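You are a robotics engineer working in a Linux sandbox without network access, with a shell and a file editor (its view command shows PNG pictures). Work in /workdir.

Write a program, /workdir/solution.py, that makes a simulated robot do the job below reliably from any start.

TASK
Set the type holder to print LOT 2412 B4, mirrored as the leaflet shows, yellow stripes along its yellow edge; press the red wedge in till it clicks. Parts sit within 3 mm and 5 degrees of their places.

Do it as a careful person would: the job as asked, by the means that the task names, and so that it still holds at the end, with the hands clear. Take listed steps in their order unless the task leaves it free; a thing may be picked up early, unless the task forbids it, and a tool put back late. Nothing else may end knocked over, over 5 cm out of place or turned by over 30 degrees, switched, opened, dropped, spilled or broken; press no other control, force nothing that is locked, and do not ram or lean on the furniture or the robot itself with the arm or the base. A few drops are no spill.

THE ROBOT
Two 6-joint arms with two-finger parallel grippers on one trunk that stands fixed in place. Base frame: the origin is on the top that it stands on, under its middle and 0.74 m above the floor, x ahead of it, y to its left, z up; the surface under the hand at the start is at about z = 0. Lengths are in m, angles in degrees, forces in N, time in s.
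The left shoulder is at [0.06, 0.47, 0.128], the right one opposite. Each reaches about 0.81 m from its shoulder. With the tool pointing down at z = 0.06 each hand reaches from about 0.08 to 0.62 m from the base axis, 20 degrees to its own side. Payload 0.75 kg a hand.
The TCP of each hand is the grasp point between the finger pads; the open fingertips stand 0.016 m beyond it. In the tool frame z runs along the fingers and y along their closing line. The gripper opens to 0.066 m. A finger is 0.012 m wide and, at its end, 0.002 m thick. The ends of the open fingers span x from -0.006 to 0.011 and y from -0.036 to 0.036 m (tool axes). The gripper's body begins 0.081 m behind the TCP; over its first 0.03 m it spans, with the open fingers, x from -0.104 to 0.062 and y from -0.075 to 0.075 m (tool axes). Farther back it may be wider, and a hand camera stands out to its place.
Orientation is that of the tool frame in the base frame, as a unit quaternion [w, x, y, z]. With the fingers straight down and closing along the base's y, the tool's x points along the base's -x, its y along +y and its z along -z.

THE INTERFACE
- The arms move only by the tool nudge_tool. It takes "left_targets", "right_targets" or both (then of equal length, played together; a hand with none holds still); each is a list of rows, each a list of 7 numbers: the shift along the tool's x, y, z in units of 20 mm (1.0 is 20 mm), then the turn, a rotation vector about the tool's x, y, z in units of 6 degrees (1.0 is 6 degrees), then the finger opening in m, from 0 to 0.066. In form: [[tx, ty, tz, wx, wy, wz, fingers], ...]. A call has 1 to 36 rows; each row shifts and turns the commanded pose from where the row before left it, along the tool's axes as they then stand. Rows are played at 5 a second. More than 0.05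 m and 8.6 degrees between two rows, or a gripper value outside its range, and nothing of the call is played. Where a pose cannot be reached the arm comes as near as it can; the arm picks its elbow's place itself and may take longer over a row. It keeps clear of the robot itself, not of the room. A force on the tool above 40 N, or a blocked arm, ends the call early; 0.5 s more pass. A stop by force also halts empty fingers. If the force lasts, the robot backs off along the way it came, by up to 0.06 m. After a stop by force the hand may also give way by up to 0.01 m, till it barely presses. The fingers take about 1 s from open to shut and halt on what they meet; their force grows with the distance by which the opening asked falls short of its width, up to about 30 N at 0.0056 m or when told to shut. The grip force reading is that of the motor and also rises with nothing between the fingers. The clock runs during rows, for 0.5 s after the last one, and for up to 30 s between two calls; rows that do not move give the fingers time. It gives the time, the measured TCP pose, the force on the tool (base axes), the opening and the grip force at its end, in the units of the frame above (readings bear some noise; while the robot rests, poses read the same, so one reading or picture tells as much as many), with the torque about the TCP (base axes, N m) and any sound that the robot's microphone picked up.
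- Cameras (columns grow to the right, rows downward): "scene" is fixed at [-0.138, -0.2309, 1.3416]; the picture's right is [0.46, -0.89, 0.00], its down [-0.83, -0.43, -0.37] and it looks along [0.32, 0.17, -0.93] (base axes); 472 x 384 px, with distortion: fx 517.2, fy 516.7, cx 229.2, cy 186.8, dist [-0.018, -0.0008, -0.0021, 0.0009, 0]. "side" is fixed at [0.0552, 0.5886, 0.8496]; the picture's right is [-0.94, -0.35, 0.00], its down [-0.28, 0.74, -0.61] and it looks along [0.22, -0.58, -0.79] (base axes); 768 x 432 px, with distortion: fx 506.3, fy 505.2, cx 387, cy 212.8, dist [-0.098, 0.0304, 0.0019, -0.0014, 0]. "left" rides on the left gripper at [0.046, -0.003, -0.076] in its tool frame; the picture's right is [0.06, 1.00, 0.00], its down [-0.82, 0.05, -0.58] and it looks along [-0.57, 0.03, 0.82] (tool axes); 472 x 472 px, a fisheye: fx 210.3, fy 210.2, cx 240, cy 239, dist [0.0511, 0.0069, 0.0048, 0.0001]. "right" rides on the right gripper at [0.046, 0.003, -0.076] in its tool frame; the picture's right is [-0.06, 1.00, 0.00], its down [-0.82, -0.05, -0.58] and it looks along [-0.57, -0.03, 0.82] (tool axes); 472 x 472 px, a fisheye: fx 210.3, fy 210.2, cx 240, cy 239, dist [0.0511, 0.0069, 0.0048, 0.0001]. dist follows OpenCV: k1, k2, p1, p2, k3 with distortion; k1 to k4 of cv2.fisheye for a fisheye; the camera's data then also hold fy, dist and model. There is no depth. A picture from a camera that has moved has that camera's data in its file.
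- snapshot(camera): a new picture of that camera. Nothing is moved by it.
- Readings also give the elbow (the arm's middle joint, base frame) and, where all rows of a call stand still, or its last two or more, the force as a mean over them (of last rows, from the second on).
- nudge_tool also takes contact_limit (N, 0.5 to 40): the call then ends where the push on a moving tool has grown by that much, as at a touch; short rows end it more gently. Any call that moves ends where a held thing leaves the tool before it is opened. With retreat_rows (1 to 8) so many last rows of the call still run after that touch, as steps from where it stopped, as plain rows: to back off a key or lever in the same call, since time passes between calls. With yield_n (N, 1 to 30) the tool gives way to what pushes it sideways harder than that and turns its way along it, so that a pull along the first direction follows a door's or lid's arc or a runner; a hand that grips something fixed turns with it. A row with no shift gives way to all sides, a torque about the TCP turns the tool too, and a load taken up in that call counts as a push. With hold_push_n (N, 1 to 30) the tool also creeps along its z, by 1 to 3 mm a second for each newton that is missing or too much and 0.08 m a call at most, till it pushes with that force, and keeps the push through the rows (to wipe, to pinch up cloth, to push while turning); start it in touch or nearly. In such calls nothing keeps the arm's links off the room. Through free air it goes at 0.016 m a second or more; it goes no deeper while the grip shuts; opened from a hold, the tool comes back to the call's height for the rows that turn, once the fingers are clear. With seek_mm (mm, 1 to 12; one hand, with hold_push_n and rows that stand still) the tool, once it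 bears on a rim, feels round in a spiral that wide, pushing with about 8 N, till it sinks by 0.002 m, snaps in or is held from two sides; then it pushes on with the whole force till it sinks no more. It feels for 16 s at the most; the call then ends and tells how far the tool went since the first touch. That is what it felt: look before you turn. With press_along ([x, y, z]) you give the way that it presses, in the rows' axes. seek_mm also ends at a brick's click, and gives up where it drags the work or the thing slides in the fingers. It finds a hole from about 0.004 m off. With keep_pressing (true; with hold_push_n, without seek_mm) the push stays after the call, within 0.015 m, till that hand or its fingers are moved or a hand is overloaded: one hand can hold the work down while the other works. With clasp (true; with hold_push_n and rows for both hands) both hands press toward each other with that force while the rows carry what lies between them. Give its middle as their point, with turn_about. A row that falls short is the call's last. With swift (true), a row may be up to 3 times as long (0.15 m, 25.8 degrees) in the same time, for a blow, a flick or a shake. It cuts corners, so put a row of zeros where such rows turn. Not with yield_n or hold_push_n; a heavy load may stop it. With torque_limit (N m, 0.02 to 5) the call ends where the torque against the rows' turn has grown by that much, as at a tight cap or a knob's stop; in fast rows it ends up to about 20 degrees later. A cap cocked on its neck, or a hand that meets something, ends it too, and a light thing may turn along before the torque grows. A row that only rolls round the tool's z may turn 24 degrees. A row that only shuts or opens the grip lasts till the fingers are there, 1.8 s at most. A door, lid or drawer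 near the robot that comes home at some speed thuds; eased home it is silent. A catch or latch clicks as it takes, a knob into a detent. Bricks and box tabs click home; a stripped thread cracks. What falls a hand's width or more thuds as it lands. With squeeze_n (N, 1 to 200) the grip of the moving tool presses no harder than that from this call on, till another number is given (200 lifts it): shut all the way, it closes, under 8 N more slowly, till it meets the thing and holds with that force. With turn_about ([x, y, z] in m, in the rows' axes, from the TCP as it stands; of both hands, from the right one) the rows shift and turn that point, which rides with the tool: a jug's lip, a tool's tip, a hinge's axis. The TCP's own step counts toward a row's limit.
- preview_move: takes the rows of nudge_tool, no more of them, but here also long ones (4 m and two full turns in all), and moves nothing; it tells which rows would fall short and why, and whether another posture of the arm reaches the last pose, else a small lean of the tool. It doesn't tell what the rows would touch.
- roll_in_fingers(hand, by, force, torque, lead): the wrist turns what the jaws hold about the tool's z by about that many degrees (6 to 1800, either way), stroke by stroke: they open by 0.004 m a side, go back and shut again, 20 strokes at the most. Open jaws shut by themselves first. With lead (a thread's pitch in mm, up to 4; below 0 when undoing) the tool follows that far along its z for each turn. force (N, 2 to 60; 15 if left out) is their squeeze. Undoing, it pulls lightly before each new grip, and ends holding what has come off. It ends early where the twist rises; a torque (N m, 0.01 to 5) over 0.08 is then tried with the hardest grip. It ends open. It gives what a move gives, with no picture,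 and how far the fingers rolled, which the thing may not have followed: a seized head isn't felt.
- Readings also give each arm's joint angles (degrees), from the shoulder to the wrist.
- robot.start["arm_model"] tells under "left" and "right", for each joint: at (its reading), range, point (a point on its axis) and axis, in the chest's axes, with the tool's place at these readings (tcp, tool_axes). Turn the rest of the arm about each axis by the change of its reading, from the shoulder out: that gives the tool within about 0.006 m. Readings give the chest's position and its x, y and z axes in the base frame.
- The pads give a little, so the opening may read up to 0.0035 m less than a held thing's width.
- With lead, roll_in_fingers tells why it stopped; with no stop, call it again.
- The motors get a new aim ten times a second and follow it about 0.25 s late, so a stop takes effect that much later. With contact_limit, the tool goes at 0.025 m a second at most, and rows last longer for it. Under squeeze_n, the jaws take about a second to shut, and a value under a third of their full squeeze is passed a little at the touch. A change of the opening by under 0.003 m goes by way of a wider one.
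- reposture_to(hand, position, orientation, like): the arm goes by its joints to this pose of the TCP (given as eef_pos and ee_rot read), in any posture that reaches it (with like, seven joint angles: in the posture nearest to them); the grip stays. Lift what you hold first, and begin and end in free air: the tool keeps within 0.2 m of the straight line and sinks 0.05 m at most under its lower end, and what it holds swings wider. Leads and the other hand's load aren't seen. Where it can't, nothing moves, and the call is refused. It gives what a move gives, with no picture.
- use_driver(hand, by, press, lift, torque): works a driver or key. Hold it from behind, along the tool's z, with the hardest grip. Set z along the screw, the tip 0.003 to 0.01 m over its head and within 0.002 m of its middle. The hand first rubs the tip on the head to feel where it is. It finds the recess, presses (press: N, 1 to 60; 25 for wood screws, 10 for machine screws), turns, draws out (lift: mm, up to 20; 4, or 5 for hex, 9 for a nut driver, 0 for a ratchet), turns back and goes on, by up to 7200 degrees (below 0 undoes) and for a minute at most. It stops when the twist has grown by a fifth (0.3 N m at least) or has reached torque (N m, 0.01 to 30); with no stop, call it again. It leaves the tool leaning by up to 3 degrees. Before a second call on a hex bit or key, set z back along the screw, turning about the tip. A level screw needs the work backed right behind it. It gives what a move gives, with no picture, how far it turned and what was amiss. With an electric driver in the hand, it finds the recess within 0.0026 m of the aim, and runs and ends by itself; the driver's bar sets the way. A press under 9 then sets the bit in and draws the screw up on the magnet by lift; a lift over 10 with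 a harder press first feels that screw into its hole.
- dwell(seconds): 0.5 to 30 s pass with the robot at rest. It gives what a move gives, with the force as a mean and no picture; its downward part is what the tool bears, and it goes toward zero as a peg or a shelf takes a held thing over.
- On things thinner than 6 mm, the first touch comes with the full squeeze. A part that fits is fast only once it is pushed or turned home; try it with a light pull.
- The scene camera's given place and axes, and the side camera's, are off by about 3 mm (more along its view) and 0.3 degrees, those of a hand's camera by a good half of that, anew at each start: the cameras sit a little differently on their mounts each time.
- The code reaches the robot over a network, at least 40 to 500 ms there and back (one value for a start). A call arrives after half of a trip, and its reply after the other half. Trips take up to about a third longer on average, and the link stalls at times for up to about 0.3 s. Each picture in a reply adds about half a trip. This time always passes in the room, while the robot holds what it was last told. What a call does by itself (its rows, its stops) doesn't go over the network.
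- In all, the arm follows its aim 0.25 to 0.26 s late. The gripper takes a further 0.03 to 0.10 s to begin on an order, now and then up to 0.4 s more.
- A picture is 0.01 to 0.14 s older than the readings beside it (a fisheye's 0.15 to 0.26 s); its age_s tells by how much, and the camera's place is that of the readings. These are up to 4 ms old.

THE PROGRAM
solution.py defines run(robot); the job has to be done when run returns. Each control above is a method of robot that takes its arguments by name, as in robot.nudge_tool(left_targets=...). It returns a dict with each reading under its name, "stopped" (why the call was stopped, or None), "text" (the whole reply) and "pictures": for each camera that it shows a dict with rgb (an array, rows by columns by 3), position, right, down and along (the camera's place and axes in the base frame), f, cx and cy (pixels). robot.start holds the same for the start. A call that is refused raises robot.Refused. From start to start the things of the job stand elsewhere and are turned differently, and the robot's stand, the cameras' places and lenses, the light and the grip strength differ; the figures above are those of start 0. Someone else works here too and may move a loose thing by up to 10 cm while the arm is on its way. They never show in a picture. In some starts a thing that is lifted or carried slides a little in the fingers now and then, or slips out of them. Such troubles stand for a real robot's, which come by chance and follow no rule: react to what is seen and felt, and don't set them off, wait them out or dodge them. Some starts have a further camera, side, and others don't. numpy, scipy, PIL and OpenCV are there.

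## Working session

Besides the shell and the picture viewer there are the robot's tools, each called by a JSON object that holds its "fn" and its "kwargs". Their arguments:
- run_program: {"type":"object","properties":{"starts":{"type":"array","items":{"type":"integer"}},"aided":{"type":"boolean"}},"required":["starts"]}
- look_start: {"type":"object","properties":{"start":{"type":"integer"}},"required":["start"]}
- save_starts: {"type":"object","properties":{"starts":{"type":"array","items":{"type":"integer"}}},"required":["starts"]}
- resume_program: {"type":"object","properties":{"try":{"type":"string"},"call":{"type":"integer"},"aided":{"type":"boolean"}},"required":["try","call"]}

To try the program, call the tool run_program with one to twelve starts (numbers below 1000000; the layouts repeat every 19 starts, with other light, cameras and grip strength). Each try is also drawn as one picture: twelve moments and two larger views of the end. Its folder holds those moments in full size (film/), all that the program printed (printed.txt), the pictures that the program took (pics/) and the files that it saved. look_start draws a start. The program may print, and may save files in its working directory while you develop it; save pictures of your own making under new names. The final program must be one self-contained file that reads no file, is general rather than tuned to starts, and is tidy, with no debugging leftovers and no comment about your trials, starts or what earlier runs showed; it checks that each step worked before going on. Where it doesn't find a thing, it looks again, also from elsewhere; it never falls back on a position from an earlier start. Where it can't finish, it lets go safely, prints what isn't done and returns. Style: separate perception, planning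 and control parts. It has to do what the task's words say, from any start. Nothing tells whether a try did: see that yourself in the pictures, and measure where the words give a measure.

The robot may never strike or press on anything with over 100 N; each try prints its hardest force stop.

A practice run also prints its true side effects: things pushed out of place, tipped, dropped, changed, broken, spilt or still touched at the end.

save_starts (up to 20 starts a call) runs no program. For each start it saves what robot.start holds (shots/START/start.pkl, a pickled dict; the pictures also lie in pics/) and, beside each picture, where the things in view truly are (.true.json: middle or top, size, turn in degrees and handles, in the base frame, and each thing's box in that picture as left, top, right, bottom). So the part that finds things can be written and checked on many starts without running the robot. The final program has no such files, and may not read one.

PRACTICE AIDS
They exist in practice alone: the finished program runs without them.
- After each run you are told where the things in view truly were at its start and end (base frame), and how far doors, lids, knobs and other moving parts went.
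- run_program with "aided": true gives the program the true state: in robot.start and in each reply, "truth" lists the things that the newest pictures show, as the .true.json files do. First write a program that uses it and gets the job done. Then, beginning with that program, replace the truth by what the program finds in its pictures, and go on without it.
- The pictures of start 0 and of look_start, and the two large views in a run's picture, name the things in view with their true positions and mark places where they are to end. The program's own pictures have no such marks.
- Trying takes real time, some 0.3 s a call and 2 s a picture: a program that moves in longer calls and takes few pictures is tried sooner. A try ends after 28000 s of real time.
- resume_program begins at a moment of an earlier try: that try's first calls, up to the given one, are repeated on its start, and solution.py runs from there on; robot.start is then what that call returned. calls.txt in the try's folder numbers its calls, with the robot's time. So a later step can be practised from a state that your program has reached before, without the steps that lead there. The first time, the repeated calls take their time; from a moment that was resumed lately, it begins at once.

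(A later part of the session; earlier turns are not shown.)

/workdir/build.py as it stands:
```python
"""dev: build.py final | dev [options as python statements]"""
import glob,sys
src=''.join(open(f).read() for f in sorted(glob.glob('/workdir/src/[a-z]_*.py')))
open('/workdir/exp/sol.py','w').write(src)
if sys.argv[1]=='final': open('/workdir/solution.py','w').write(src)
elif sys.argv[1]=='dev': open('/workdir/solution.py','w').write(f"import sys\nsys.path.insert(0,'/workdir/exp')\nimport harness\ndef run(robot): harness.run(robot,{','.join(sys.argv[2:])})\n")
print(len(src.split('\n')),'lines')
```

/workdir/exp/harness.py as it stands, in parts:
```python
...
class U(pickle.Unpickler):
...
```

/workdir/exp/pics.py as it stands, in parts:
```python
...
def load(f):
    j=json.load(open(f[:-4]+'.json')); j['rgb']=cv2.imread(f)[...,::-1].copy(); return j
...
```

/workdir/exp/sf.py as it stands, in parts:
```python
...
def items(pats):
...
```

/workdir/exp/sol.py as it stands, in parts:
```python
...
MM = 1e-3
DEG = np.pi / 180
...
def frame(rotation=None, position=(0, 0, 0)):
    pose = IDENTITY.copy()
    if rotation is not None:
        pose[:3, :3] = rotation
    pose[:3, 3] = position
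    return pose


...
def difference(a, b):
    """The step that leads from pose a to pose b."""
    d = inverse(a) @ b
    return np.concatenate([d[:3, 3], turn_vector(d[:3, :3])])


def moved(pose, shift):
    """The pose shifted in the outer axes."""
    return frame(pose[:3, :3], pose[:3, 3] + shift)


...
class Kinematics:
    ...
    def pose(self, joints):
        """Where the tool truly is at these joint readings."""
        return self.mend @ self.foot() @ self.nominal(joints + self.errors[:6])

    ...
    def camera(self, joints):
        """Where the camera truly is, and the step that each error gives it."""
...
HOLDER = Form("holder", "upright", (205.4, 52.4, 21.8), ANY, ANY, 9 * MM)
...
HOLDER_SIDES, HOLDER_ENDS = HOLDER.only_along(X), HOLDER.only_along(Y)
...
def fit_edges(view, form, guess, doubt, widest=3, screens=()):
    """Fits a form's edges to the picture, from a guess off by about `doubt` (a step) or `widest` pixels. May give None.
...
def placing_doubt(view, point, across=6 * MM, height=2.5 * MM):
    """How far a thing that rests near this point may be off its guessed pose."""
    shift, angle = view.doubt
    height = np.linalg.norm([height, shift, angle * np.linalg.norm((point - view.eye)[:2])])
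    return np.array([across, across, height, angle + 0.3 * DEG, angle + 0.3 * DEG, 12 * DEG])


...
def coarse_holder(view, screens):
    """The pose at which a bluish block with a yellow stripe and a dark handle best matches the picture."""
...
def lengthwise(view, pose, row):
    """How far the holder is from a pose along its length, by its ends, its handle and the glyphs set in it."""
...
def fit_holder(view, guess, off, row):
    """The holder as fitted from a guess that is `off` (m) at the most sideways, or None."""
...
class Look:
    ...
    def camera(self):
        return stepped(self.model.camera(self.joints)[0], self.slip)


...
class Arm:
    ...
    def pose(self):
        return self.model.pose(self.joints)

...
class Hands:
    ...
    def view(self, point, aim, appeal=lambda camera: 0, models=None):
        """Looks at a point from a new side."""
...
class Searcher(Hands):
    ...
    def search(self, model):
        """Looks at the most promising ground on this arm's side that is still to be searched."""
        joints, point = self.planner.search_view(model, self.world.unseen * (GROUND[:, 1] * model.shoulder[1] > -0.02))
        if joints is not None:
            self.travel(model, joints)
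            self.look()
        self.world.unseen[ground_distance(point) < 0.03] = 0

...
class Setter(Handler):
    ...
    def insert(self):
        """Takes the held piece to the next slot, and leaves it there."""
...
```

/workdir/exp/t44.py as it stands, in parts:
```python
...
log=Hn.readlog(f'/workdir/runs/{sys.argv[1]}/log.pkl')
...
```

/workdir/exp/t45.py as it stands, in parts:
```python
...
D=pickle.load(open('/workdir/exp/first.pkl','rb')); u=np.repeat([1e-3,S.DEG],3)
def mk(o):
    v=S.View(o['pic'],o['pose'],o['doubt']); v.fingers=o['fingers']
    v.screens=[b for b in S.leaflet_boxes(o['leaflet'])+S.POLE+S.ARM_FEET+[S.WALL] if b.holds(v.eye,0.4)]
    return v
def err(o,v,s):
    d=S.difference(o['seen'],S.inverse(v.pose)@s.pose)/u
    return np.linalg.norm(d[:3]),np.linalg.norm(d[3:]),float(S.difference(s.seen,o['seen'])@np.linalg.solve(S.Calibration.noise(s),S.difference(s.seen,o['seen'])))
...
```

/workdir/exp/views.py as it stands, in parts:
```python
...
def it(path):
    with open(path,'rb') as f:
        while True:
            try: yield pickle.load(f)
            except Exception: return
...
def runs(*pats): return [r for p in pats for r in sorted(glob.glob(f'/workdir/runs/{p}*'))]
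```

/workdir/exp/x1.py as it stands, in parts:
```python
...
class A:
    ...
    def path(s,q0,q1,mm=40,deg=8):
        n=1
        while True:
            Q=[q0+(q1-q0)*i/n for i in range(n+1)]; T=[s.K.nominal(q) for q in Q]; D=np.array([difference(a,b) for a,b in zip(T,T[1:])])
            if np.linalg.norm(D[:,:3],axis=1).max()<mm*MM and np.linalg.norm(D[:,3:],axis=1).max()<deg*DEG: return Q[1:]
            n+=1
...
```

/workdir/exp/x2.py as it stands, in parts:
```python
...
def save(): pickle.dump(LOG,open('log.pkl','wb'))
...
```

```bash
cd /workdir; sed -n 1,290p src/j_job.py
```

```text
# ---------------------------------------------------------------- control: moving and looking

class Setback(Exception):
    """A step did not work. The job goes on from what can be seen."""


class Unfinished(Exception):
    """The job cannot go on."""


class Hands:
    """Both arms, of which one works at a time while the other is parked."""

    def __init__(self, robot):
        self.robot, self.sounds = robot, []
        arms = [Arm(robot, hand, self.sounds) for hand in ("left", "right")]
        self.arms = {arm.model: arm for arm in arms}
        self.world = World(robot.start, list(self.arms))
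        self.planner = Planner(self.world, {arm.model: arm.permits for arm in arms})
        self.active, self.load = None, None
        for arm in arms:
            self.world.take_in(arm.model, arm.joints, arm.width, None, robot.start["pictures"][arm.hand])

    @property
    def locked(self):
        """Whether the wedge has clicked in, and has not come out since."""
        return self.sounds[-1:] == ["snap"]

    def look(self):
        arm = self.active
        picture = self.robot.snapshot(camera=arm.hand)["pictures"][arm.hand]
        return self.world.take_in(arm.model, arm.joints, arm.width, self.load, picture)

    @property
    def seat(self):
        """Pose of the held piece in the tool frame."""
        return self.active.model.camera_mount() @ self.load.seen

    def tool_boxes(self):
        held = [self.load.thing.form.box(self.seat)] if self.load else []
        return hand_boxes(max(self.active.width, self.active.opening)) + held

    def follow(self, route, free=True):
        arm = self.active
        played = arm.follow(route, free)
        if self.load and arm.width < 5 * MM:
            self.world.traces[self.load.thing.label] = arm.pose[:3, 3]
            self.load, self.world.unchecked = None, 0
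            raise Setback("the piece has left the fingers")
        if not played or free and np.linalg.norm(difference(arm.model.pose(route[-1][0]), arm.pose)[:3]) > 0.025:
            self.planner.failures.append((arm.model, route[-1][0]))
            raise Setback(f"the {arm.hand} arm did not get there ({arm.stopped or 'held back'})")

    def glide(self, pose, stride=5 * MM, free=True):
        """A short move of the tool."""
        joints = self.active.model.joints_for(pose)
        if joints is None or np.abs(joints - self.active.joints).max() > 40 * DEG:
            self.planner.failures.append((self.active.model, self.active.joints))
            raise Setback("a pose is out of reach")
        self.follow([(joints, stride)], free)

    def lower(self, pose, stride):
        """Takes the tool down to a pose, or onto what is in its way. Asks for more where it stops short of both."""
        arm, deeper = self.active, 0.0
        for _ in range(3):
            self.glide(moved(pose, -Z * deeper), stride, False)
            short = arm.pose[2, 3] - pose[2, 3]
            if short < 1 * MM or arm.force[2] > 5 or self.locked:
                return
            deeper += min(short, 3.5 * MM)

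    def touch_down(self, pose, most):
        """Takes the tool on down from a pose, by `most` at the most, till it is felt to bear on something."""
        for deeper in np.arange(0.8 * MM, most, 1.5 * MM):
            self.glide(moved(pose, -Z * deeper), 2 * MM, False)
            if self.active.force[2] > 4:
                return

    def rise(self):
        """Takes the tool straight up to where it can travel, drawing it in a little if that is out of reach."""
        arm = self.active
        pose = raised(arm.pose)
        if pose[2, 3] > arm.pose[2, 3] + 8 * MM:
            inward = unit((arm.model.shoulder - pose[:3, 3]) * (1, 1, 0))
            poses = [moved(pose, inward * shift) for shift in (0, 0.005, 0.015, 0.04)]
            self.glide(next((pose for pose in poses if arm.model.joints_for(pose) is not None), pose), 12 * MM)

    def travel(self, model, joints, opening=0.066):
        """Takes an arm through free air to these joint angles, after parking the other one. Empty fingers open on the way."""
        for other in self.arms if self.active is None or self.active.model is not model else ():
            if other is not model and np.abs(self.arms[other].joints - self.planner.parking(other)).max() > 15 * DEG:
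                self.active = self.arms[other]
                self.travel(other, self.planner.parking(other))
        self.active = arm = self.arms[model]
        self.rise()
        arm.opening = arm.opening if self.load else opening
        route = None if joints is None else self.planner.route(model, arm.joints, joints, self.tool_boxes())
        if route is None:
            self.planner.failures += [(model, joints)] * (joints is not None)
            raise Setback("no free way there")
        arm.settle()
        self.follow([(stop, 0.03 if self.load else 0.04) for stop in route])

    def approach(self, model, pose, opening):
        """Brings the open fingers from above to just over a pose."""
        self.travel(model, model.joints_for(raised(pose)), opening)
        self.glide(moved(pose, Z * 0.024), 8 * MM)

    def view(self, point, aim, appeal=lambda camera: 0, models=None):
        """Looks at a point from a new side."""
        if self.load:
            choice = self.planner.viewpoint([self.active.model], point, aim, appeal, self.tool_boxes())
        else:
            choice = self.planner.viewpoint(models or list(self.arms), point, aim, appeal)
        if choice is None:
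            return None
        self.travel(*choice)
        return self.look()


# ---------------------------------------------------------------- control: searching

class Searcher(Hands):
    """Takes the hand cameras round the table till a thing is found."""

    def __init__(self, robot):
        super().__init__(robot)
        self.surveyed, self.calibrated, self.inspected = False, [], []

    def search(self, model):
        """Looks at the most promising ground on this arm's side that is still to be searched."""
        joints, point = self.planner.search_view(model, self.world.unseen * (GROUND[:, 1] * model.shoulder[1] > -0.02))
        if joints is not None:
            self.travel(model, joints)
            self.look()
        self.world.unseen[ground_distance(point) < 0.03] = 0

    def calibrate(self, model):
        """Shows the holder to an arm's camera from several sides, once it has been found."""
        if self.world.holder is not None and model not in self.calibrated:
            for aim in (0.03, 0, 0.15), (0.06, 0.05, 0.12), (0.02, -0.04, 0.1):
                self.view(self.world.holder.latest[:3, 3], np.array(aim), models=[model])
            self.calibrated.append(model)

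    def survey(self):
        """Calibrates the arms and searches the table till all things are found."""
        world = self.world
        for model in self.arms:
            self.calibrate(model)
            for _ in range(14):
                if world.unseen[GROUND[:, 1] * model.shoulder[1] > 0].sum() > 25 and (world.missing() or world.holder is None):
                    self.search(model)
                    self.calibrate(model)
        self.find_holder()
        for model in self.arms:
            self.calibrate(model)
        world.note_furniture()
        self.surveyed = True

    def search_on(self):
        world = self.world
        if not world.unseen.any():
            world.unseen[:] = 1
        side = GROUND[np.argmax(world.unseen), 1] + 1e-6
        self.search(next(model for model in self.arms if model.shoulder[1] * side > 0))

    def find_holder(self):
        for attempt in range(14):
            holder = self.world.holder
            if holder is not None and holder.misses == 0:
                return
            if holder is not None and attempt < 3:
                self.view(holder.latest[:3, 3], np.array([0.046, 0, 0.19]))
            elif not self.load:
                self.search_on()
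        raise (Setback if self.load else Unfinished)("the holder is not to be found")

    def inspect(self, thing):
        """Looks closely at a piece; at a lying one from the sides to which its face may be turned."""
        point = thing.box.pose[:3, 3]
        self.inspected.append(point)
        if thing.form.rest in ("side", "end"):
            front = thing.latest[:3, 0]
            self.view(point, np.array([-0.05, 0, 0.075]), lambda camera: 6 * abs(unit(camera[:3, 3] - point) @ front))
        else:
            self.view(point, np.array([0.02, 0, 0.08]))

    def inspections(self, thing):
        return sum(bool(thing.box.holds(point, 0.01)) for point in self.inspected)

    def find_piece(self, label):
        """The pieces that bear this label, or else a type that must be turned over to be read."""
        world = self.world
        for _ in range(60):
            if world.labelled(label):
                world.unseen[world.unseen > 1] = 0
                return world.labelled(label)
            unread = sorted(world.labelled(None), key=lambda thing: -thing.clarity) if label in GLYPHS else []
            unsure = [thing for thing in world.pieces if thing.resembles(label) and not self.inspections(thing)]
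            if unread and self.inspections(unread[0]) < (1 if unread[0].faced or unread[0].form.rest == "down" else 4):
                self.inspect(unread[0])
            elif unread:
                return unread[:1]
            elif label in world.traces or None in world.traces:
                world.suspect(world.traces.pop(label if label in world.traces else None))
            elif unsure and world.unseen.max() <= 1:
                self.inspect(unsure[0])
            else:
                self.search_on()
        raise Unfinished(f"no '{label}' is to be found")


# ---------------------------------------------------------------- control: handling a piece

class Handler(Searcher):
    """Picks pieces up and puts them down on the table."""

    def pick(self, transfer):
        """Grips a piece and lifts it. Returns False if a close look calls for a new plan."""
        world, thing, grip, model = self.world, transfer.thing, transfer.grip, transfer.model
        label, arm = thing.label, self.arms[model]

        def as_planned():
            view = self.look()
            if thing.view is not view and thing in world.pieces and view.shows(thing.box.corners()).mean() > 0.5:
                thing.misses += 1
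            if thing not in world.pieces:
                self.planner.failures.append((model, arm.joints))
                return False
            cost = self.planner.stance(model, grip.on(thing.latest), grip.opening, self.planner.obstacles(thing))
            return thing.label == label and cost < np.inf

        self.approach(model, grip.on(thing.latest), grip.opening)
        if not as_planned():
            return False
        if thing.misses:
            self.planner.failures.append((model, arm.joints))
            world.forget(thing)
            return False
        for heights in (14, 6, 0), (6, 0), (6, 0):
            for height in heights:
                self.glide(moved(grip.on(thing.latest), Z * height * MM))
            if not as_planned():
                return False
            miss = np.abs(difference(grip.on(thing.latest), arm.pose))
            if (miss < np.r_[np.array([1.8, 2.5, 1.8]) * MM, np.array([3, 5, 5]) * DEG]).all():
                break
        else:
            self.planner.failures.append((model, arm.joints))
            raise Setback("the fingers do not get round the piece")
        arm.set_fingers(0)
        seat = inverse(arm.pose) @ thing.latest
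        world.forget(thing)
        if not -3.5 * MM < arm.width - grip.width < (1.5 + 22 * abs(grip.swing)) * MM:
            arm.set_fingers(grip.opening)
            raise Setback("the grip does not have the piece's width")
        squared = frame(grip.tool[:3, :3].T, seat[:3, 3] * (1, 0, 1))
        self.load = Load(thing, inverse(model.camera_mount()) @ squared, transfer.goal)
        self.rise()
        return True

    def release(self):
        arm = self.active
        arm.set_fingers(min(arm.width + 10 * MM, 0.066))
        self.load = None
        self.rise()

    def put_down(self, transfer):
        """Sets the held piece down on the table. If it touches early at a second place too, it hangs lower than thought."""
        model, thing, goal = self.active.model, self.load.thing, transfer.goal
        self.travel(model, model.joints_for(raised(goal @ inverse(self.seat))))
        self.look()
        pose, obstacles = goal @ inverse(self.seat), self.planner.obstacles()
        room = Box(frame(None, thing.form.box(goal).pose[:3, 3]), np.array([0.019, 0.019, 0.002]))
        cost = self.planner.stance(model, pose, self.active.width + 8 * MM, obstacles)
        if gaps([room], obstacles[1:]).min() < 0 or cost == np.inf:
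            raise Setback("the place for the piece is not free")
        for height, stride in np.array([(19, 8), (12, 4), (5, 4)]) * MM:
            self.glide(moved(pose, Z * height), stride)
            if self.active.force[2] > 5 and not self.load.balked:
                self.load.balked = True
                self.world.shunned.append(goal[:3, 3])
                raise Setback("something lies under the piece")
        self.touch_down(pose, 10 * MM)
        self.release()
        self.world.traces[thing.label] = goal[:3, 3]
        self.look()
        for _ in range(2):
```

```bash
cd /workdir; export OMP_NUM_THREADS=1; cat > exp/t46.py <<'E'
# how the first holder fit goes wrong
import sys; sys.path.insert(0,'/workdir/exp')
from t45 import *
def one(i):
    o=D[i]; v=mk(o); truth=v.pose@o['seen']
    tilt=np.degrees(np.arccos(truth[2,2])); g=S.coarse_holder(v,())
    if g is None: return None
    dg=S.difference(truth,g)/u
    s=S.fit_holder(v,g,7e-3,[])
    ds=S.difference(truth,s.pose)/u if s else np.zeros(6)
    return o['name'],np.linalg.norm(truth[:3,3]-v.eye),truth[2,3]*1e3,tilt,dg,ds,(s.support,s.weakest,err(o,v,s)[2]) if s else (0,0,0),o['support'],v.doubt
if __name__=='__main__':
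    idx=[i for i,o in enumerate(D) if o['shown']>0.5][::14]
    np.set_printoptions(precision=0,suppress=True,linewidth=200)
    with Pool(2) as p: R=p.map(one,idx,4)
    for r in filter(None,R): print('%-22s d %.2f z %4.0f tilt %.1f'%r[:4],r[4],r[5],'%.2f %.2f chi %.0f'%r[6],'true %.2f'%r[7])
    print(R[0][-1])
E
python3 build.py none; time python3 exp/t46.py
```

```text
2399 lines
021_start77:0l         d 0.32 z    0 tilt 4.5 [ 5.  1. -0.  4.  2. -2.] [-0. -0. -1. -1.  1. -0.] 0.72 0.68 chi 5 true 0.71
021_start78:0r         d 0.41 z   -0 tilt 0.5 [ 1.  0.  0. -0.  0.  1.] [0. 0. 0. 1. 0. 0.] 0.67 0.59 chi 1 true 0.66
021_start80:5l         d 0.20 z   -1 tilt 2.4 [-5.  2.  1. -2. -1.  1.] [-2.  7.  1. 19. -0.  0.] 0.64 0.23 chi 472 true 0.60
021_start81:7l         d 0.19 z  -12 tilt 6.1 [-6. -3. 11.  5. -4. -3.] [  0.  21. -21.  23.  -1.  -0.] 0.65 0.19 chi 2789 true 0.56
021_start82:3l         d 0.23 z   -2 tilt 2.5 [-8.  1.  2. -2. -1. -1.] [-3.  9. -8. 19.  1.  0.] 0.57 0.45 chi 879 true 0.52
021_start83:3l         d 0.24 z   -1 tilt 0.9 [-4.  2.  1. -1.  0. -2.] [-1.  4. -1. 11. -0.  0.] 0.61 0.42 chi 51 true 0.66
021_start83:44r        d 0.36 z    7 tilt 2.6 [ 6.  9. -7. -1. -2. -2.] [  0.  11. -12.  -1.  -1.  -2.] 0.61 0.58 chi 465 true 0.58
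021_start84:36r        d 0.36 z   -9 tilt 2.4 [11. -5.  8. -1.  2. -1.] [-2.  3. -4. -1.  1.  1.] 0.65 0.59 chi 13 true 0.64
021_start89:46r        d 0.43 z   -2 tilt 0.6 [ 3. 28.  2.  1. -0. -5.] [ 1. 12.  7.  1.  2. -3.] 0.60 0.57 chi 10 true 0.63
021_start90:34r        d 0.18 z    3 tilt 2.8 [ 3.  1. -3. -2. -2.  1.] [ 1.  5.  5. 17.  1. -0.] 0.66 0.26 chi 405 true 0.72
021_start91:32r        d 0.20 z    8 tilt 3.7 [ 0. -2. -8.  2. -3.  1.] [-0. -0. -0. -0. -0.  0.] 0.72 0.64 chi 0 true 0.72
021_start94:0l         d 0.35 z   -1 tilt 2.8 [-8.  0.  0. -2. -2. -1.] [ 1.  0. -2.  0. -0.  0.] 0.68 0.54 chi 4 true 0.67
022_start100:0r        d 0.38 z   -9 tilt 1.8 [-4.  6.  9. -1.  2. -1.] [ -6. -10. -11.  -4.  -2.   2.] 0.66 0.32 chi 640 true 0.68
022_start101:0r        d 0.30 z    8 tilt 3.2 [ 3.  1. -8.  3. -1.  1.] [0. 0. 0. 0. 0. 0.] 0.00 0.00 chi 0 true 0.76
022_start102:5l        d 0.20 z   -2 tilt 1.3 [-1.  2.  2. -1.  1.  3.] [-2.  8.  3. 25.  0.  0.] 0.63 0.61 chi 1126 true 0.60
022_start103:0l        d 0.35 z   12 tilt 2.2 [ -0.   0. -12.  -2.   1.   0.] [-1.  0.  1.  1.  0. -0.] 0.71 0.53 chi 3 true 0.71
022_start104:0r        d 0.33 z   -1 tilt 1.7 [-6.  1.  1. -1. -2.  2.] [0. 0. 0. 0. 0. 0.] 0.00 0.00 chi 0 true 0.69
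022_start105:5l        d 0.20 z    3 tilt 1.9 [-7.  1. -3.  1.  2. -3.] [ 2.  4.  8.  8. -0. -0.] 0.65 0.58 chi 932 true 0.67
022_start106:30r       d 0.18 z    7 tilt 3.8 [ 6. -0. -7.  4. -1.  1.] [0. 0. 0. 0. 0. 0.] 0.00 0.00 chi 0 true 0.67
022_start96:0r         d 0.36 z   -2 tilt 2.3 [-10.  -0.   1.   2.  -2.  -0.] [  8.  -8. -11.  -9.  -1.   0.] 0.57 0.38 chi 217 true 0.70
022_start97:3l         d 0.22 z   -4 tilt 1.6 [ 0.  3.  3. -1. -1.  3.] [-0. -0. -0. -0. -0.  0.] 0.66 0.31 chi 1 true 0.66
022_start98:7l         d 0.18 z   -2 tilt 1.8 [ 0. -0.  2. -1.  1. -2.] [ 0. -0. -0. -0.  0. -0.] 0.53 0.34 chi 2 true 0.55
022_start99:11l        d 0.43 z  -12 tilt 0.8 [-29.  -8.  12.  -0.  -1.   2.] [ 1.  1. -1. -0. -0. -0.] 0.67 0.54 chi 0 true 0.67
023_start108:5l        d 0.20 z   -5 tilt 1.4 [-11.   0.   5.   1.  -1.  -2.] [-0.  0. -0.  0. -0.  0.] 0.72 0.69 chi 1 true 0.72
023_start109:7l        d 0.18 z    2 tilt 2.2 [-8.  2. -3.  0. -2. -0.] [0. 0. 0. 0. 0. 0.] 0.00 0.00 chi 0 true 0.72
023_start111:21l       d 0.30 z   -0 tilt 0.8 [ 9. -3.  0.  0.  1. -1.] [-1. -0. -1. -0.  0. -0.] 0.70 0.45 chi 1 true 0.70
023_start112:34r       d 0.41 z   -3 tilt 2.0 [40.  1.  3. -2. -0. -1.] [-0.  0. -0. -0.  0.  0.] 0.61 0.40 chi 0 true 0.61
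023_start115:0l        d 0.33 z   -7 tilt 4.6 [ 8.  1.  6.  3.  3. -1.] [-0. -0. -0. -1.  0. -0.] 0.68 0.37 chi 4 true 0.68
023_start119:0r        d 0.42 z  -10 tilt 2.2 [-1. 12. 10. -1.  2. -1.] [ 5. 27. 25.  4.  1. -1.] 0.59 0.31 chi 360 true 0.63
023_start121:17l       d 0.32 z   -5 tilt 1.0 [-4. -4.  5.  1.  1.  4.] [ -6.  16. -19.  -5.   3.   3.] 0.50 0.40 chi 717 true 0.58
023_start127:28r       d 0.23 z   -4 tilt 0.5 [-3. -1.  4.  0. -0.  1.] [-0.  6. 15. 13. -1.  0.] 0.55 0.21 chi 1049 true 0.67
026_start1015:36r      d 0.19 z  -10 tilt 4.2 [ 6. -4. 10. -2.  4.  0.] [0. 0. 0. 0. 0. 0.] 0.00 0.00 chi 0 true 0.46
(np.float64(0.02281644327147709), np.float64(0.06430795919522404))
real	0m15.552s
user	0m26.543s
sys	0m0.850s
```

```bash
cd /workdir; cat src/b_arm.py; sed -n 1,80p src/a_geom.py
```

```text
# ---------------------------------------------------------------- arm model

PAD = np.array([3.5, 0, 12]) * MM


class Kinematics:
    """An arm's nominal chain, and the errors by which the real arm departs from it.

    The errors are six joint offsets, a step of the arm's foot and a step of the hand camera on its mount.
    `mend` corrects what they left unexplained in the newest picture.
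    """

    ERROR_SPREAD = np.r_[[2.5 * DEG] * 6, [6 * MM] * 3, [1 * DEG] * 3, [2 * MM] * 3, [0.25 * DEG] * 3]
    UPPER_ARM, FOREARM, HAND, ELBOW_CRANK = 0.306, 0.3, 0.2, 11.3 * DEG

    def __init__(self, start, hand):
        model, chest, used = start["arm_model"][hand], np.array(start["chest position"]), [0, 1, 3, 4, 5, 6]
        self.home = np.radians(model["at"])[used]
        self.limits = np.radians(model["range"])[used]
        self.points = np.array(model["point"])[used] + chest
        self.axes = unit(np.array(model["axis"])[used])
        self.shoulder = self.points[1]
        self.tool = frame(Rotation.from_matrix(np.array(model["tool_axes"]).T).as_matrix(), model["tcp"] + chest)
        self.mount = inverse(self.tool) @ camera_frame(start["pictures"][hand])
        self.errors, self.mend = np.zeros(18), IDENTITY

    def chain(self, joints):
        """The nominal tool pose, and a point and an axis for each joint."""
        link, points, axes = np.eye(4), [], []
        for point, axis, angle in zip(self.points, self.axes, joints - self.home):
            points.append(apply(link, point))
            axes.append(link[:3, :3] @ axis)
            rotation = turn(axis * angle)
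            link = link @ frame(rotation, point - rotation @ point)
        return link @ self.tool, np.array(points), np.array(axes)

    def nominal(self, joints):
        return self.chain(joints)[0]

    def jacobian(self, joints):
        """Shift and turn of the tool in base axes for each joint."""
        pose, points, axes = self.chain(joints)
        return np.vstack([np.cross(axes, pose[:3, 3] - points).T, axes.T])

    def nominal_joints(self, pose, joints):
        """The joint angles near the given ones for a nominal tool pose, or None."""
        joints = np.array(joints, float)
        for _ in range(25):
            now, points, axes = self.chain(joints)
            miss = np.r_[pose[:3, 3] - now[:3, 3], self.HAND * turn_vector(pose[:3, :3] @ now[:3, :3].T)]
            if np.linalg.norm(miss) < 1e-5:
                return joints
            slope = np.vstack([np.cross(axes, now[:3, 3] - points).T, self.HAND * axes.T])
            step = np.linalg.solve(slope.T @ slope + 1e-6 * np.eye(6), slope.T @ miss)
            joints += step * min(1, 0.4 / np.abs(step).max())
        return None

    def foot(self):
        rotation = turn(self.errors[9:12])
        return frame(rotation, self.points[0] - rotation @ self.points[0] + self.errors[6:9])

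    def camera_mount(self):
        return stepped(self.mount, self.errors[12:])

    def pose(self, joints):
        """Where the tool truly is at these joint readings."""
        return self.mend @ self.foot() @ self.nominal(joints + self.errors[:6])

    def elbow(self, joints):
        return apply(self.foot(), self.chain(joints + self.errors[:6])[1][2])

    def camera(self, joints):
        """Where the camera truly is, and the step that each error gives it."""
        tool, points, axes = self.chain(joints + self.errors[:6])
        camera = tool @ self.camera_mount()
        pivots, axes = np.vstack([points, [self.points[0]] * 3]), np.vstack([axes, np.eye(3)])
        turns = np.hstack([np.cross(axes, camera[:3, 3] - pivots) @ camera[:3, :3], axes @ camera[:3, :3]])
        shifts = np.hstack([camera[:3, :3], np.zeros((3, 3))])
        return self.foot() @ camera, np.vstack([turns[:6], shifts, turns[6:], np.eye(6)]).T

    def joints_for(self, pose):
        """The joint readings at which the tool truly has this pose, elbow up, or None."""
        pose = inverse(self.mend @ self.foot()) @ pose
        wrist = apply(pose, -self.HAND * Z) - self.shoulder
        span = np.linalg.norm(wrist)
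        if not 0.12 < span < 0.597:
            return None
        a, b, sign = self.UPPER_ARM, self.FOREARM, self.axes[0, 2]
        lean = np.arctan2(np.hypot(*wrist[:2]), wrist[2]) - np.arccos((a * a + span * span - b * b) / (2 * a * span))
        bend = np.pi - np.arccos((a * a + b * b - span * span) / (2 * a * b))
        roll = wrap(heading(wrist) - heading(pose[:3, 1]) + np.pi / 2)
        seed = [sign * heading(wrist), lean - self.ELBOW_CRANK, bend + self.ELBOW_CRANK, 0, np.pi - lean - bend, sign * roll]
        joints = self.nominal_joints(pose, seed)
        if joints is None:
            return None
        joints = wrap(joints - self.errors[:6])
        inside = (joints > self.limits[:, 0] + 4 * DEG) & (joints < self.limits[:, 1] - 4 * DEG)
        return joints if inside.all() and joints[4] > 12 * DEG else None


def camera_frame(picture):
    axes = np.array([picture["right"], picture["down"], picture["along"]]).T
    return frame(Rotation.from_matrix(axes).as_matrix(), picture["position"])
"""Sets the type holder to print LOT 2412 B4, and locks the row with the red wedge.

Perception fits boxes to the hand cameras' pictures, reads the glyphs and calibrates the arms on what they see.
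Planning chooses grips, places, viewpoints and routes. Control carries them out and checks each step.

A piece's frame lies in the middle of its foot, with x across its face and y from the stripe to the glyph's head.
The holder's frame lies under the middle of its channel, with the row starting at +x and the yellow edge at -y.
"""

import copy
import itertools
import math
import re
from dataclasses import dataclass, field, replace

import cv2
import numpy as np
from scipy.spatial.transform import Rotation

MM = 1e-3
DEG = np.pi / 180
X, Y, Z = np.eye(3)
IDENTITY, HALF_TURN = np.eye(4), np.diag([-1.0, -1.0, 1.0, 1.0])


# ---------------------------------------------------------------- geometry

def turn(vector):
    """Rotation matrix of a rotation vector."""
    return cv2.Rodrigues(np.asarray(vector, float))[0]


def turn_vector(matrix):
    """Rotation vector of a rotation matrix."""
    (a, b, c), (d, e, f), (g, h, i) = matrix.tolist()
    sine, cosine = math.hypot(h - f, c - g, d - b) / 2, (a + e + i - 1) / 2
    if cosine < -0.9:
        return Rotation.from_matrix(matrix).as_rotvec()
    return np.array([h - f, c - g, d - b]) * (math.atan2(sine, cosine) / max(2 * sine, 1e-12))


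def frame(rotation=None, position=(0, 0, 0)):
    pose = IDENTITY.copy()
    if rotation is not None:
        pose[:3, :3] = rotation
    pose[:3, 3] = position
    return pose


def flat_frame(x, y, z, yaw):
    return frame(turn(Z * yaw), (x, y, z))


def inverse(pose):
    return frame(pose[:3, :3].T, -pose[:3, :3].T @ pose[:3, 3])


def apply(pose, points):
    return np.asarray(points) @ pose[:3, :3].T + pose[:3, 3]


def stepped(pose, step):
    """The pose shifted (first three numbers) and turned (last three) in its own axes."""
    return pose @ frame(turn(step[3:]), step[:3])


def difference(a, b):
    """The step that leads from pose a to pose b."""
    d = inverse(a) @ b
    return np.concatenate([d[:3, 3], turn_vector(d[:3, :3])])


def moved(pose, shift):
    """The pose shifted in the outer axes."""
    return frame(pose[:3, :3], pose[:3, 3] + shift)


def skew(v):
    return np.array([[0, -v[2], v[1]], [v[2], 0, -v[0]], [-v[1], v[0], 0]])
```

```bash
cd /workdir; export OMP_NUM_THREADS=1; grep -n "HOLDER" src/c_looks.py; sed -n '/^class Form/,/^FORMS/p' src/c_looks.py | head -130; cat > exp/t47.py <<'E'
# variants of the first holder fit
import sys,os; sys.path.insert(0,'/workdir/exp')
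from t45 import *
from sol import *
def guesses():
    if os.path.exists('/workdir/exp/first_g.pkl'): return pickle.load(open('/workdir/exp/first_g.pkl','rb'))
    with Pool(2) as p: G=p.map(cg,range(len(D)),8)
    pickle.dump(G,open('/workdir/exp/first_g.pkl','wb')); return G
def cg(i): return S.coarse_holder(mk(D[i]),())
if __name__=='__main__': G=guesses(); print(len(G),sum(g is not None for g in G))
E
time python3 exp/t47.py
```

```text
155:HOLDER = Form("holder", "upright", (205.4, 52.4, 21.8), ANY, ANY, 9 * MM)
156:HOLDER.marked(-21.4, (182, 5.1), YELLOW).marked(0, (182.6, 29.6), DARK)
157:HOLDER.handled(10.4, [(33, 3.6), (40, 3.6), (56, 7.5), (65, 7.7), (74, 7.9), (83, 8.15), (92, 8.4)])
158:HOLDER_SIDES, HOLDER_ENDS = HOLDER.only_along(X), HOLDER.only_along(Y)
class Form:
    """A box in one way of resting, with sample points on its edges. Its frame lies in the middle of its foot."""

    def __init__(self, kind, rest, size, outline, crease=UNSEEN, pitch=5 * MM, grazed=0.04):
        self.kind, self.rest, self.size, self.pitch, self.grazed = kind, rest, np.array(size) * MM, pitch, grazed
        self.middle, self.directed, self.rows = Z * self.size[2] / 2, False, []
        halves = np.diag(self.size / 2)
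        self.add_face(2 * self.middle, halves[0], halves[1], Z, outline, crease)
        for axis, sign in itertools.product((0, 1), (-1, 1)):
            out = sign * halves[axis]
            self.add_face(self.middle + out, halves[1 - axis], halves[2], unit(out), outline, UNSEEN)

    def add_face(self, middle, first, second, normal, outline, crease, marking=False):
        for out, along in (first, second), (-first, second), (second, first), (-second, first):
            length = 2 * np.linalg.norm(along)
            count = max(2, round(length / self.pitch))
            for share in ((np.arange(count) + 0.5) / count * 2 - 1) * max(0.3, 1 - 2 * MM / length):
                beyond = normal if marking else unit(out)
                self.rows.append((middle + out + share * along, unit(along), unit(out), normal, beyond, outline, crease, marking))
        self.tabulate()

    def tabulate(self):
        columns = map(np.array, zip(*self.rows))
        self.points, self.along, self.out, self.normal, self.beyond, self.outline, self.crease, self.marking = columns

    def handled(self, height, sections):
        """Adds a dark round handle along y, from the radius at each of some places."""
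        for (y, radius), angle, side in itertools.product(sections, np.arange(-8, 9) * 20 * DEG, (-10 * DEG, 10 * DEG)):
            out, own, other = (turn(Y * (angle + more)) @ Z for more in (0, side, -side))
            self.rows.append(((Y * y + Z * height + out * radius) * MM, Y, out, own, other, DARK, UNSEEN, False))
        self.tabulate()
        return self

    def marked(self, y, size, tint):
        """Adds a rectangle on the top. A marking off the middle tells the form's two ends apart."""
        self.add_face(2 * self.middle + Y * y * MM, X * size[0] / 2 * MM, Y * size[1] / 2 * MM, Z, tint, tint, True)
        self.directed |= y != 0
        return self

    def only_along(self, axis):
        """The form with none but the edges that run along an axis."""
        form = copy.copy(self)
        form.rows = [row for row in self.rows if abs(row[1] @ axis) > 0.5]
        form.tabulate()
        return form

    @property
    def on_any_ground(self):
        """The same edges, but with an outline that may stand out in any way."""
        form = copy.copy(self)
        form.outline = np.where(self.marking, self.outline, ANY)
        return form

    def edges_from(self, eye):
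        """The samples that show from this point, and the tint by which each stands out. A grazed face mirrors the ground."""
        sight = unit(eye - self.points)
        own, other = (sight * self.normal).sum(1), (sight * self.beyond).sum(1)
        tint = np.where(other < 0.04, self.outline, self.crease)
        index = np.nonzero((own > self.grazed) & (tint != UNSEEN))[0]
        return index, tint[index]

    def box(self, pose):
        return Box(pose @ frame(None, self.middle), self.size / 2)


def resting_sizes(size):
    """A piece standing, on its side and on its end. In the last two its top faces along the form's x."""
    across, along, up = size
    return [("upright", size), ("side", (up, along, across)), ("end", (up, across, along))]


TYPE_SIZE = (15.6, 27.6, 20.4)
FORMS = {
816 611
real	3m24.025s
user	6m37.262s
sys	0m3.956s
```

```bash
cd /workdir; export OMP_NUM_THREADS=1; cat > exp/t48.py <<'E'
import sys,os; sys.path.insert(0,'/workdir/exp')
from t45 import *
from sol import *
G=pickle.load(open('/workdir/exp/first_g.pkl','rb'))
def clear(s): return s if s and s.support>0.45 and s.marked and s.weakest>0.15 and s.shown>0.5 else None
def v0(view,guess): return clear(fit_holder(view,guess,7e-3,[]))
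def staged(view,guess,tilt=0.3,zz=None,last=4,roll_only=False,tilt2=None):
    off=7e-3
    doubt = placing_doubt(view, guess[:3, 3], off, 0.3 * MM); doubt[5] = off / 0.1
    first = np.clip((off + view.doubt[0]) * view.focal[0] / np.linalg.norm(view.eye - guess[:3, 3] - 2 * HOLDER.middle), 3, 12)
    d=doubt.copy(); d[3:4 if roll_only else 5]=tilt*DEG
    if zz: d[2]=zz*MM; first=np.clip(off * view.focal[0] / np.linalg.norm(view.eye - guess[:3, 3] - 2 * HOLDER.middle), 3, 12)
    sides = fit_edges(view, HOLDER_SIDES, guess, d, first)
    if sides is None or sides.support < 0.3: return None
    guess = sides.pose @ frame(None, X * lengthwise(view, sides.pose, []))
    if tilt2:
        d=doubt.copy(); d[3]=tilt2*DEG
        s=fit_edges(view, HOLDER, guess, d, min(first, last))
        return s and fit_edges(view, HOLDER, s.pose, doubt, 2)
    return fit_edges(view, HOLDER, guess, doubt, min(first, last))
def v1(view,guess): return clear(staged(view,guess))
def v2(view,guess): return clear(staged(view,guess,roll_only=True))
def v3(view,guess): return clear(staged(view,guess,zz=1))
def v4(view,guess): return clear(staged(view,guess,zz=1,tilt2=0.3))
def v5(view,guess): return clear(staged(view,guess,zz=1,last=2.5))
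def along_ray(view,guess,dz):
    top=guess[:3,3]+2*HOLDER.middle; ray=top-view.eye
    return moved(guess,ray*dz/ray[2])
def multi(view,guess,dzs,**k):
    c=[clear(staged(view,along_ray(view,guess,dz*MM),**k)) for dz in dzs]
    return max(filter(None,c),key=lambda s:s.support+0.1*s.weakest-0.003*(np.arccos(s.pose[2,2])/DEG)**2/3,default=None)
def v6(view,guess): return multi(view,guess,(-10,0,10),zz=1,last=2.5)
def v7(view,guess): return multi(view,guess,(-10,0,10),zz=1,tilt2=0.3)
V=[globals()[n] for n in sys.argv[2:]] if __name__=='__main__' else []
def one(i):
    o=D[i]; v=mk(o); out=[]
    for f in V:
        t=time.process_time(); s=f(v,G[i])
        out.append((time.process_time()-t,)+((s.support,s.weakest,s.distance)+err(o,v,s)+(np.arccos(s.pose[2,2])/DEG,) if s else (np.nan,)*7))
    return out
if __name__=='__main__':
    idx=[i for i,o in enumerate(D) if G[i] is not None][::int(sys.argv[1])]
    with Pool(2) as p: R=np.array(p.map(one,idx,4))
    np.save('/workdir/exp/t48.npy',R); np.save('/workdir/exp/t48i.npy',idx)
    for k,f in enumerate(V):
        r=R[:,k]; print(f.__name__,'n',len(r),'found',np.isfinite(r[:,1]).sum(),'good',(r[:,6]<40).sum(),'bad',(r[:,6]>=40).sum(),'very',(r[:,6]>=200).sum(),'cpu %.2f'%r[:,0].mean())
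E
time python3 exp/t48.py 3 v0 v1 v2 v3 v4 v5 v6 v7
```

```text
v0 n 204 found 108 good 43 bad 65 very 58 cpu 0.09
v1 n 204 found 126 good 93 bad 33 very 28 cpu 0.09
v2 n 204 found 122 good 91 bad 31 very 22 cpu 0.09
v3 n 204 found 129 good 104 bad 25 very 18 cpu 0.09
v4 n 204 found 131 good 102 bad 29 very 18 cpu 0.09
v5 n 204 found 127 good 95 bad 32 very 20 cpu 0.09
v6 n 204 found 131 good 105 bad 26 very 17 cpu 0.26
v7 n 204 found 131 good 108 bad 23 very 12 cpu 0.28
real	1m54.630s
user	3m42.632s
sys	0m0.602s
```

```bash
cd /workdir; export OMP_NUM_THREADS=1; cat > exp/t49.py <<'E'
import sys; sys.path.insert(0,'/workdir/exp')
from t45 import *
R=np.load('/workdir/exp/t48.npy'); idx=np.load('/workdir/exp/t48i.npy'); k=int(sys.argv[1])
G=pickle.load(open('/workdir/exp/first_g.pkl','rb')); np.set_printoptions(precision=0,suppress=True,linewidth=200)
for i,r in zip(idx,R[:,k]):
    o=D[i]
    if r[6]>=40: print('%-20s shown %.2f true %.2f'%(o['name'],o['shown'],o['support'] or 0),'sup %.2f weak %.2f d %.2f err %.0f mm %.1f deg chi %.0f tilt %.1f'%tuple(r[1:]),S.difference(o['pose']@o['seen'],G[i])/u)
print('missed with shown>0.6:',sum(np.isnan(r[1]) and D[i]['shown']>0.6 for i,r in zip(idx,R[:,k])),'of',sum(D[i]['shown']>0.6 for i in idx))
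g=R[:,k][R[:,k,6]<40]; print(np.percentile(g,[1,5,25,50,95,100],axis=0).round(2).tolist())
E
python3 exp/t49.py 7
```

```text
021_start78:32r      shown 0.81 true 0.54 sup 0.56 weak 0.47 d 0.20 err 12 mm 3.5 deg chi 527 tilt 4.2 [ 3.  2.  1. -1.  0.  0.]
021_start81:7l       shown 0.97 true 0.56 sup 0.57 weak 0.29 d 0.19 err 7 mm 4.0 deg chi 191 tilt 2.7 [-6. -3. 11.  5. -4. -3.]
021_start81:15l      shown 0.74 true 0.63 sup 0.60 weak 0.44 d 0.34 err 4 mm 3.2 deg chi 85 tilt 3.4 [ 7.  1. -5.  3. -5.  2.]
021_start83:13l      shown 0.77 true 0.53 sup 0.64 weak 0.62 d 0.36 err 4 mm 4.4 deg chi 320 tilt 3.4 [-20.   7.   2.  -1.   0.   3.]
021_start84:32r      shown 0.94 true 0.55 sup 0.55 weak 0.46 d 0.19 err 2 mm 0.9 deg chi 109 tilt 1.8 [ 8. -4.  8. -1.  2. -1.]
021_start90:7l       shown 1.00 true 0.58 sup 0.61 weak 0.43 d 0.18 err 3 mm 1.8 deg chi 112 tilt 2.0 [-0. -1. -3. -1. -1. -1.]
021_start93:28r      shown 0.87 true 0.65 sup 0.67 weak 0.64 d 0.20 err 5 mm 4.1 deg chi 337 tilt 1.0 [-2.  1.  1. -4. -1. -1.]
022_start100:15l     shown 1.00 true 0.61 sup 0.57 weak 0.27 d 0.36 err 12 mm 5.0 deg chi 901 tilt 2.7 [ 2.  8. -9.  3. -6. -4.]
022_start101:36r     shown 0.85 true 0.64 sup 0.66 weak 0.52 d 0.20 err 3 mm 5.2 deg chi 80 tilt 1.0 [ 0.  0. -6.  4. -1.  1.]
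022_start103:32r     shown 0.96 true 0.52 sup 0.52 weak 0.40 d 0.19 err 2 mm 1.2 deg chi 125 tilt 2.0 [ 9. -6. 10. -1.  2. -1.]
022_start104:5l      shown 0.88 true 0.63 sup 0.61 weak 0.56 d 0.20 err 5 mm 6.3 deg chi 181 tilt 2.5 [-4.  2.  2.  4. -0.  0.]
022_start105:3l      shown 1.00 true 0.65 sup 0.67 weak 0.43 d 0.22 err 2 mm 1.6 deg chi 85 tilt 1.5 [-6.  2.  0.  1.  3. -3.]
022_start105:28r     shown 0.90 true 0.54 sup 0.56 weak 0.49 d 0.21 err 4 mm 3.1 deg chi 90 tilt 3.6 [ 5.  7. -3.  4. -2.  1.]
022_start96:24r      shown 1.00 true 0.65 sup 0.70 weak 0.25 d 0.28 err 10 mm 1.9 deg chi 1219 tilt 4.0 [ 1. -3. -6.  2. -1. -1.]
022_start97:36r      shown 0.92 true 0.53 sup 0.55 weak 0.50 d 0.17 err 12 mm 2.1 deg chi 1582 tilt 1.0 [ 5. -4.  4. -1.  0.  0.]
022_start99:7l       shown 0.96 true 0.64 sup 0.68 weak 0.36 d 0.17 err 5 mm 0.7 deg chi 503 tilt 1.1 [ 2.  0. -3. -0. -1.  1.]
022_start99:28r      shown 0.98 true 0.55 sup 0.55 weak 0.41 d 0.18 err 1 mm 2.4 deg chi 46 tilt 1.6 [-3. -1.  2. -4.  1.  0.]
023_start107:32r     shown 0.95 true 0.53 sup 0.57 weak 0.55 d 0.19 err 6 mm 4.2 deg chi 1188 tilt 1.3 [ 9. -6.  8. -1.  4.  6.]
023_start108:34r     shown 0.88 true 0.55 sup 0.59 weak 0.50 d 0.21 err 8 mm 2.7 deg chi 626 tilt 2.9 [-2. -2. -0.  1. -1.  2.]
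023_start111:15l     shown 0.30 true 0.00 sup 0.76 weak 0.66 d 0.37 err 22 mm 4.8 deg chi 64 tilt 3.8 [38. -1. -2. -1. -0. -0.]
023_start121:44r     shown 0.86 true 0.61 sup 0.59 weak 0.48 d 0.41 err 13 mm 3.1 deg chi 395 tilt 1.0 [ 27.  22. -15.  -2.  -2.  -2.]
023_start127:30r     shown 0.88 true 0.55 sup 0.59 weak 0.48 d 0.21 err 10 mm 3.4 deg chi 1380 tilt 3.7 [-3. -2.  0.  1. -1.  1.]
026_start14:36r      shown 0.99 true 0.50 sup 0.50 weak 0.25 d 0.19 err 7 mm 4.2 deg chi 734 tilt 2.3 [ 4.  1. -2. -6. -1.  2.]
missed with shown>0.6: 18 of 145
[[0.3, 0.49, 0.26, 0.18, 0.07, 0.05, 0.14, 0.59], [0.31, 0.56, 0.33, 0.18, 0.12, 0.1, 0.24, 0.93], [0.36, 0.63, 0.5, 0.2, 0.29, 0.26, 0.83, 1.65], [0.41, 0.67, 0.57, 0.23, 0.59, 0.44, 1.69, 2.33], [0.49, 0.75, 0.7, 0.42, 2.73, 1.65, 12.5, 4.34], [0.55, 0.76, 0.75, 0.46, 9.94, 2.51, 39.94, 7.83]]
```

```bash
cd /workdir; export OMP_NUM_THREADS=1; cat exp/t44.py | head -30; cat > exp/mksurvey.py <<'E'
# survey looks of each logged run, with the true camera poses
import sys,glob,pickle,re; sys.path.insert(0,'/workdir/exp')
from views import *
out=[]
for run in runs('021','022','023','026','030'):
    cks=sorted(glob.glob(run+'/ck*.pkl'),key=lambda f:int(re.search(r'ck(\d+)',f).group(1)))
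    job=None
    try: job=H.U(open(cks[3],'rb')).load(); first=H.U(open(cks[0],'rb')).load()
    except Exception as e:
        print(run,e)
        if '1019' not in run: continue
    n0=int(re.search(r'ck(\d+)',cks[0]).group(1)) if cks else 60; last=None; items=[]
    for i,e in enumerate(it(run+'/log.pkl')):
        if i>n0: break
        if e[0]=='start': start=last=e[2]; items+=[(h,e[2]['pictures'][h],last,0) for h in ('left','right')]
        elif e[0]=='nudge_tool': last=e[2]
        elif e[0]=='snapshot': h=e[1]['camera']; items.append((h,e[2]['pictures'][h],last,i))
    models={a.hand:m for m,a in job.arms.items()} if job else None
    L=[]
    for h,pic,r,i in items:
        q=np.radians(r[h+'_joint angles'])[[0,1,3,4,5,6]]
        L.append((h,pic,q,r[h+'_width'],i,models and models[h].camera(q)[0]))
    pickle.dump((start,L),open('/workdir/exp/sv_%s.pkl'%run.split('/')[-1],'wb')); print(run.split('/')[-1],len(L),end='; ',flush=True)
E
python3 exp/mksurvey.py; du -ch exp/sv_* | tail -1
```

```text
import sys; sys.path.insert(0,'/workdir/exp')
import harness as Hn,numpy as np
S=Hn.S; Hn.OUT=open('/tmp/t.txt','w')
log=Hn.readlog(f'/workdir/runs/{sys.argv[1]}/log.pkl')
u=np.repeat([1e-3,S.DEG],3)
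fh=S.fit_holder
def fit(view,guess,off,row):
    s=fh(view,guess,off,row)
    print('   fit',off,Hn.where(guess),s and (round(float(s.support),2),s.marked,round(s.shown,2),(S.difference(guess,s.pose)/u).round(1)))
    return s
S.fit_holder=fit
ti=S.World.take_in
def take(w,model,joints,width,load,pic):
    print('LOOK doubt',np.array(w.calibration.doubt(S.Look(model,joints)))/u[2:4])
    v=ti(w,model,joints,width,load,pic)
    print('   ties',[(t[0].form.kind,t[0].form.rest,t[0].label,Hn.where(t[0].pose)) for l in w.calibration.looks[-1:] if l.joints is joints for t in l.ties])
    print('   err',(model.errors/S.Kinematics.ERROR_SPREAD).round(1),'view moved',(S.difference(S.camera_frame(pic),v.pose)/u).round(1))
    return v
S.World.take_in=take
Hn.run(Hn.Replay(log),write=False,maxpics=int(sys.argv[2]))
021_start77 17; 021_start78 21; 021_start80 19; 021_start81 23; 021_start82 21; 021_start83 25; 021_start84 20; 021_start89 24; 021_start90 25; 021_start91 22; 021_start93 18; 021_start94 19; 022_start100 24; 022_start101 24; 022_start102 25; 022_start103 20; 022_start104 18; 022_start105 17; 022_start106 17; 022_start95 22; 022_start96 20; 022_start97 23; 022_start98 21; 022_start99 18; 023_start107 25; 023_start108 25; 023_start109 24; 023_start110 21; 023_start111 19; 023_start112 18; 023_start113 18; 023_start115 22; 023_start119 24; 023_start121 23; 023_start127 24; 023_start128 24; 026_start1015 24; 026_start14 27; 030_start1019 24; 030_start1024 21; 612M	total
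```

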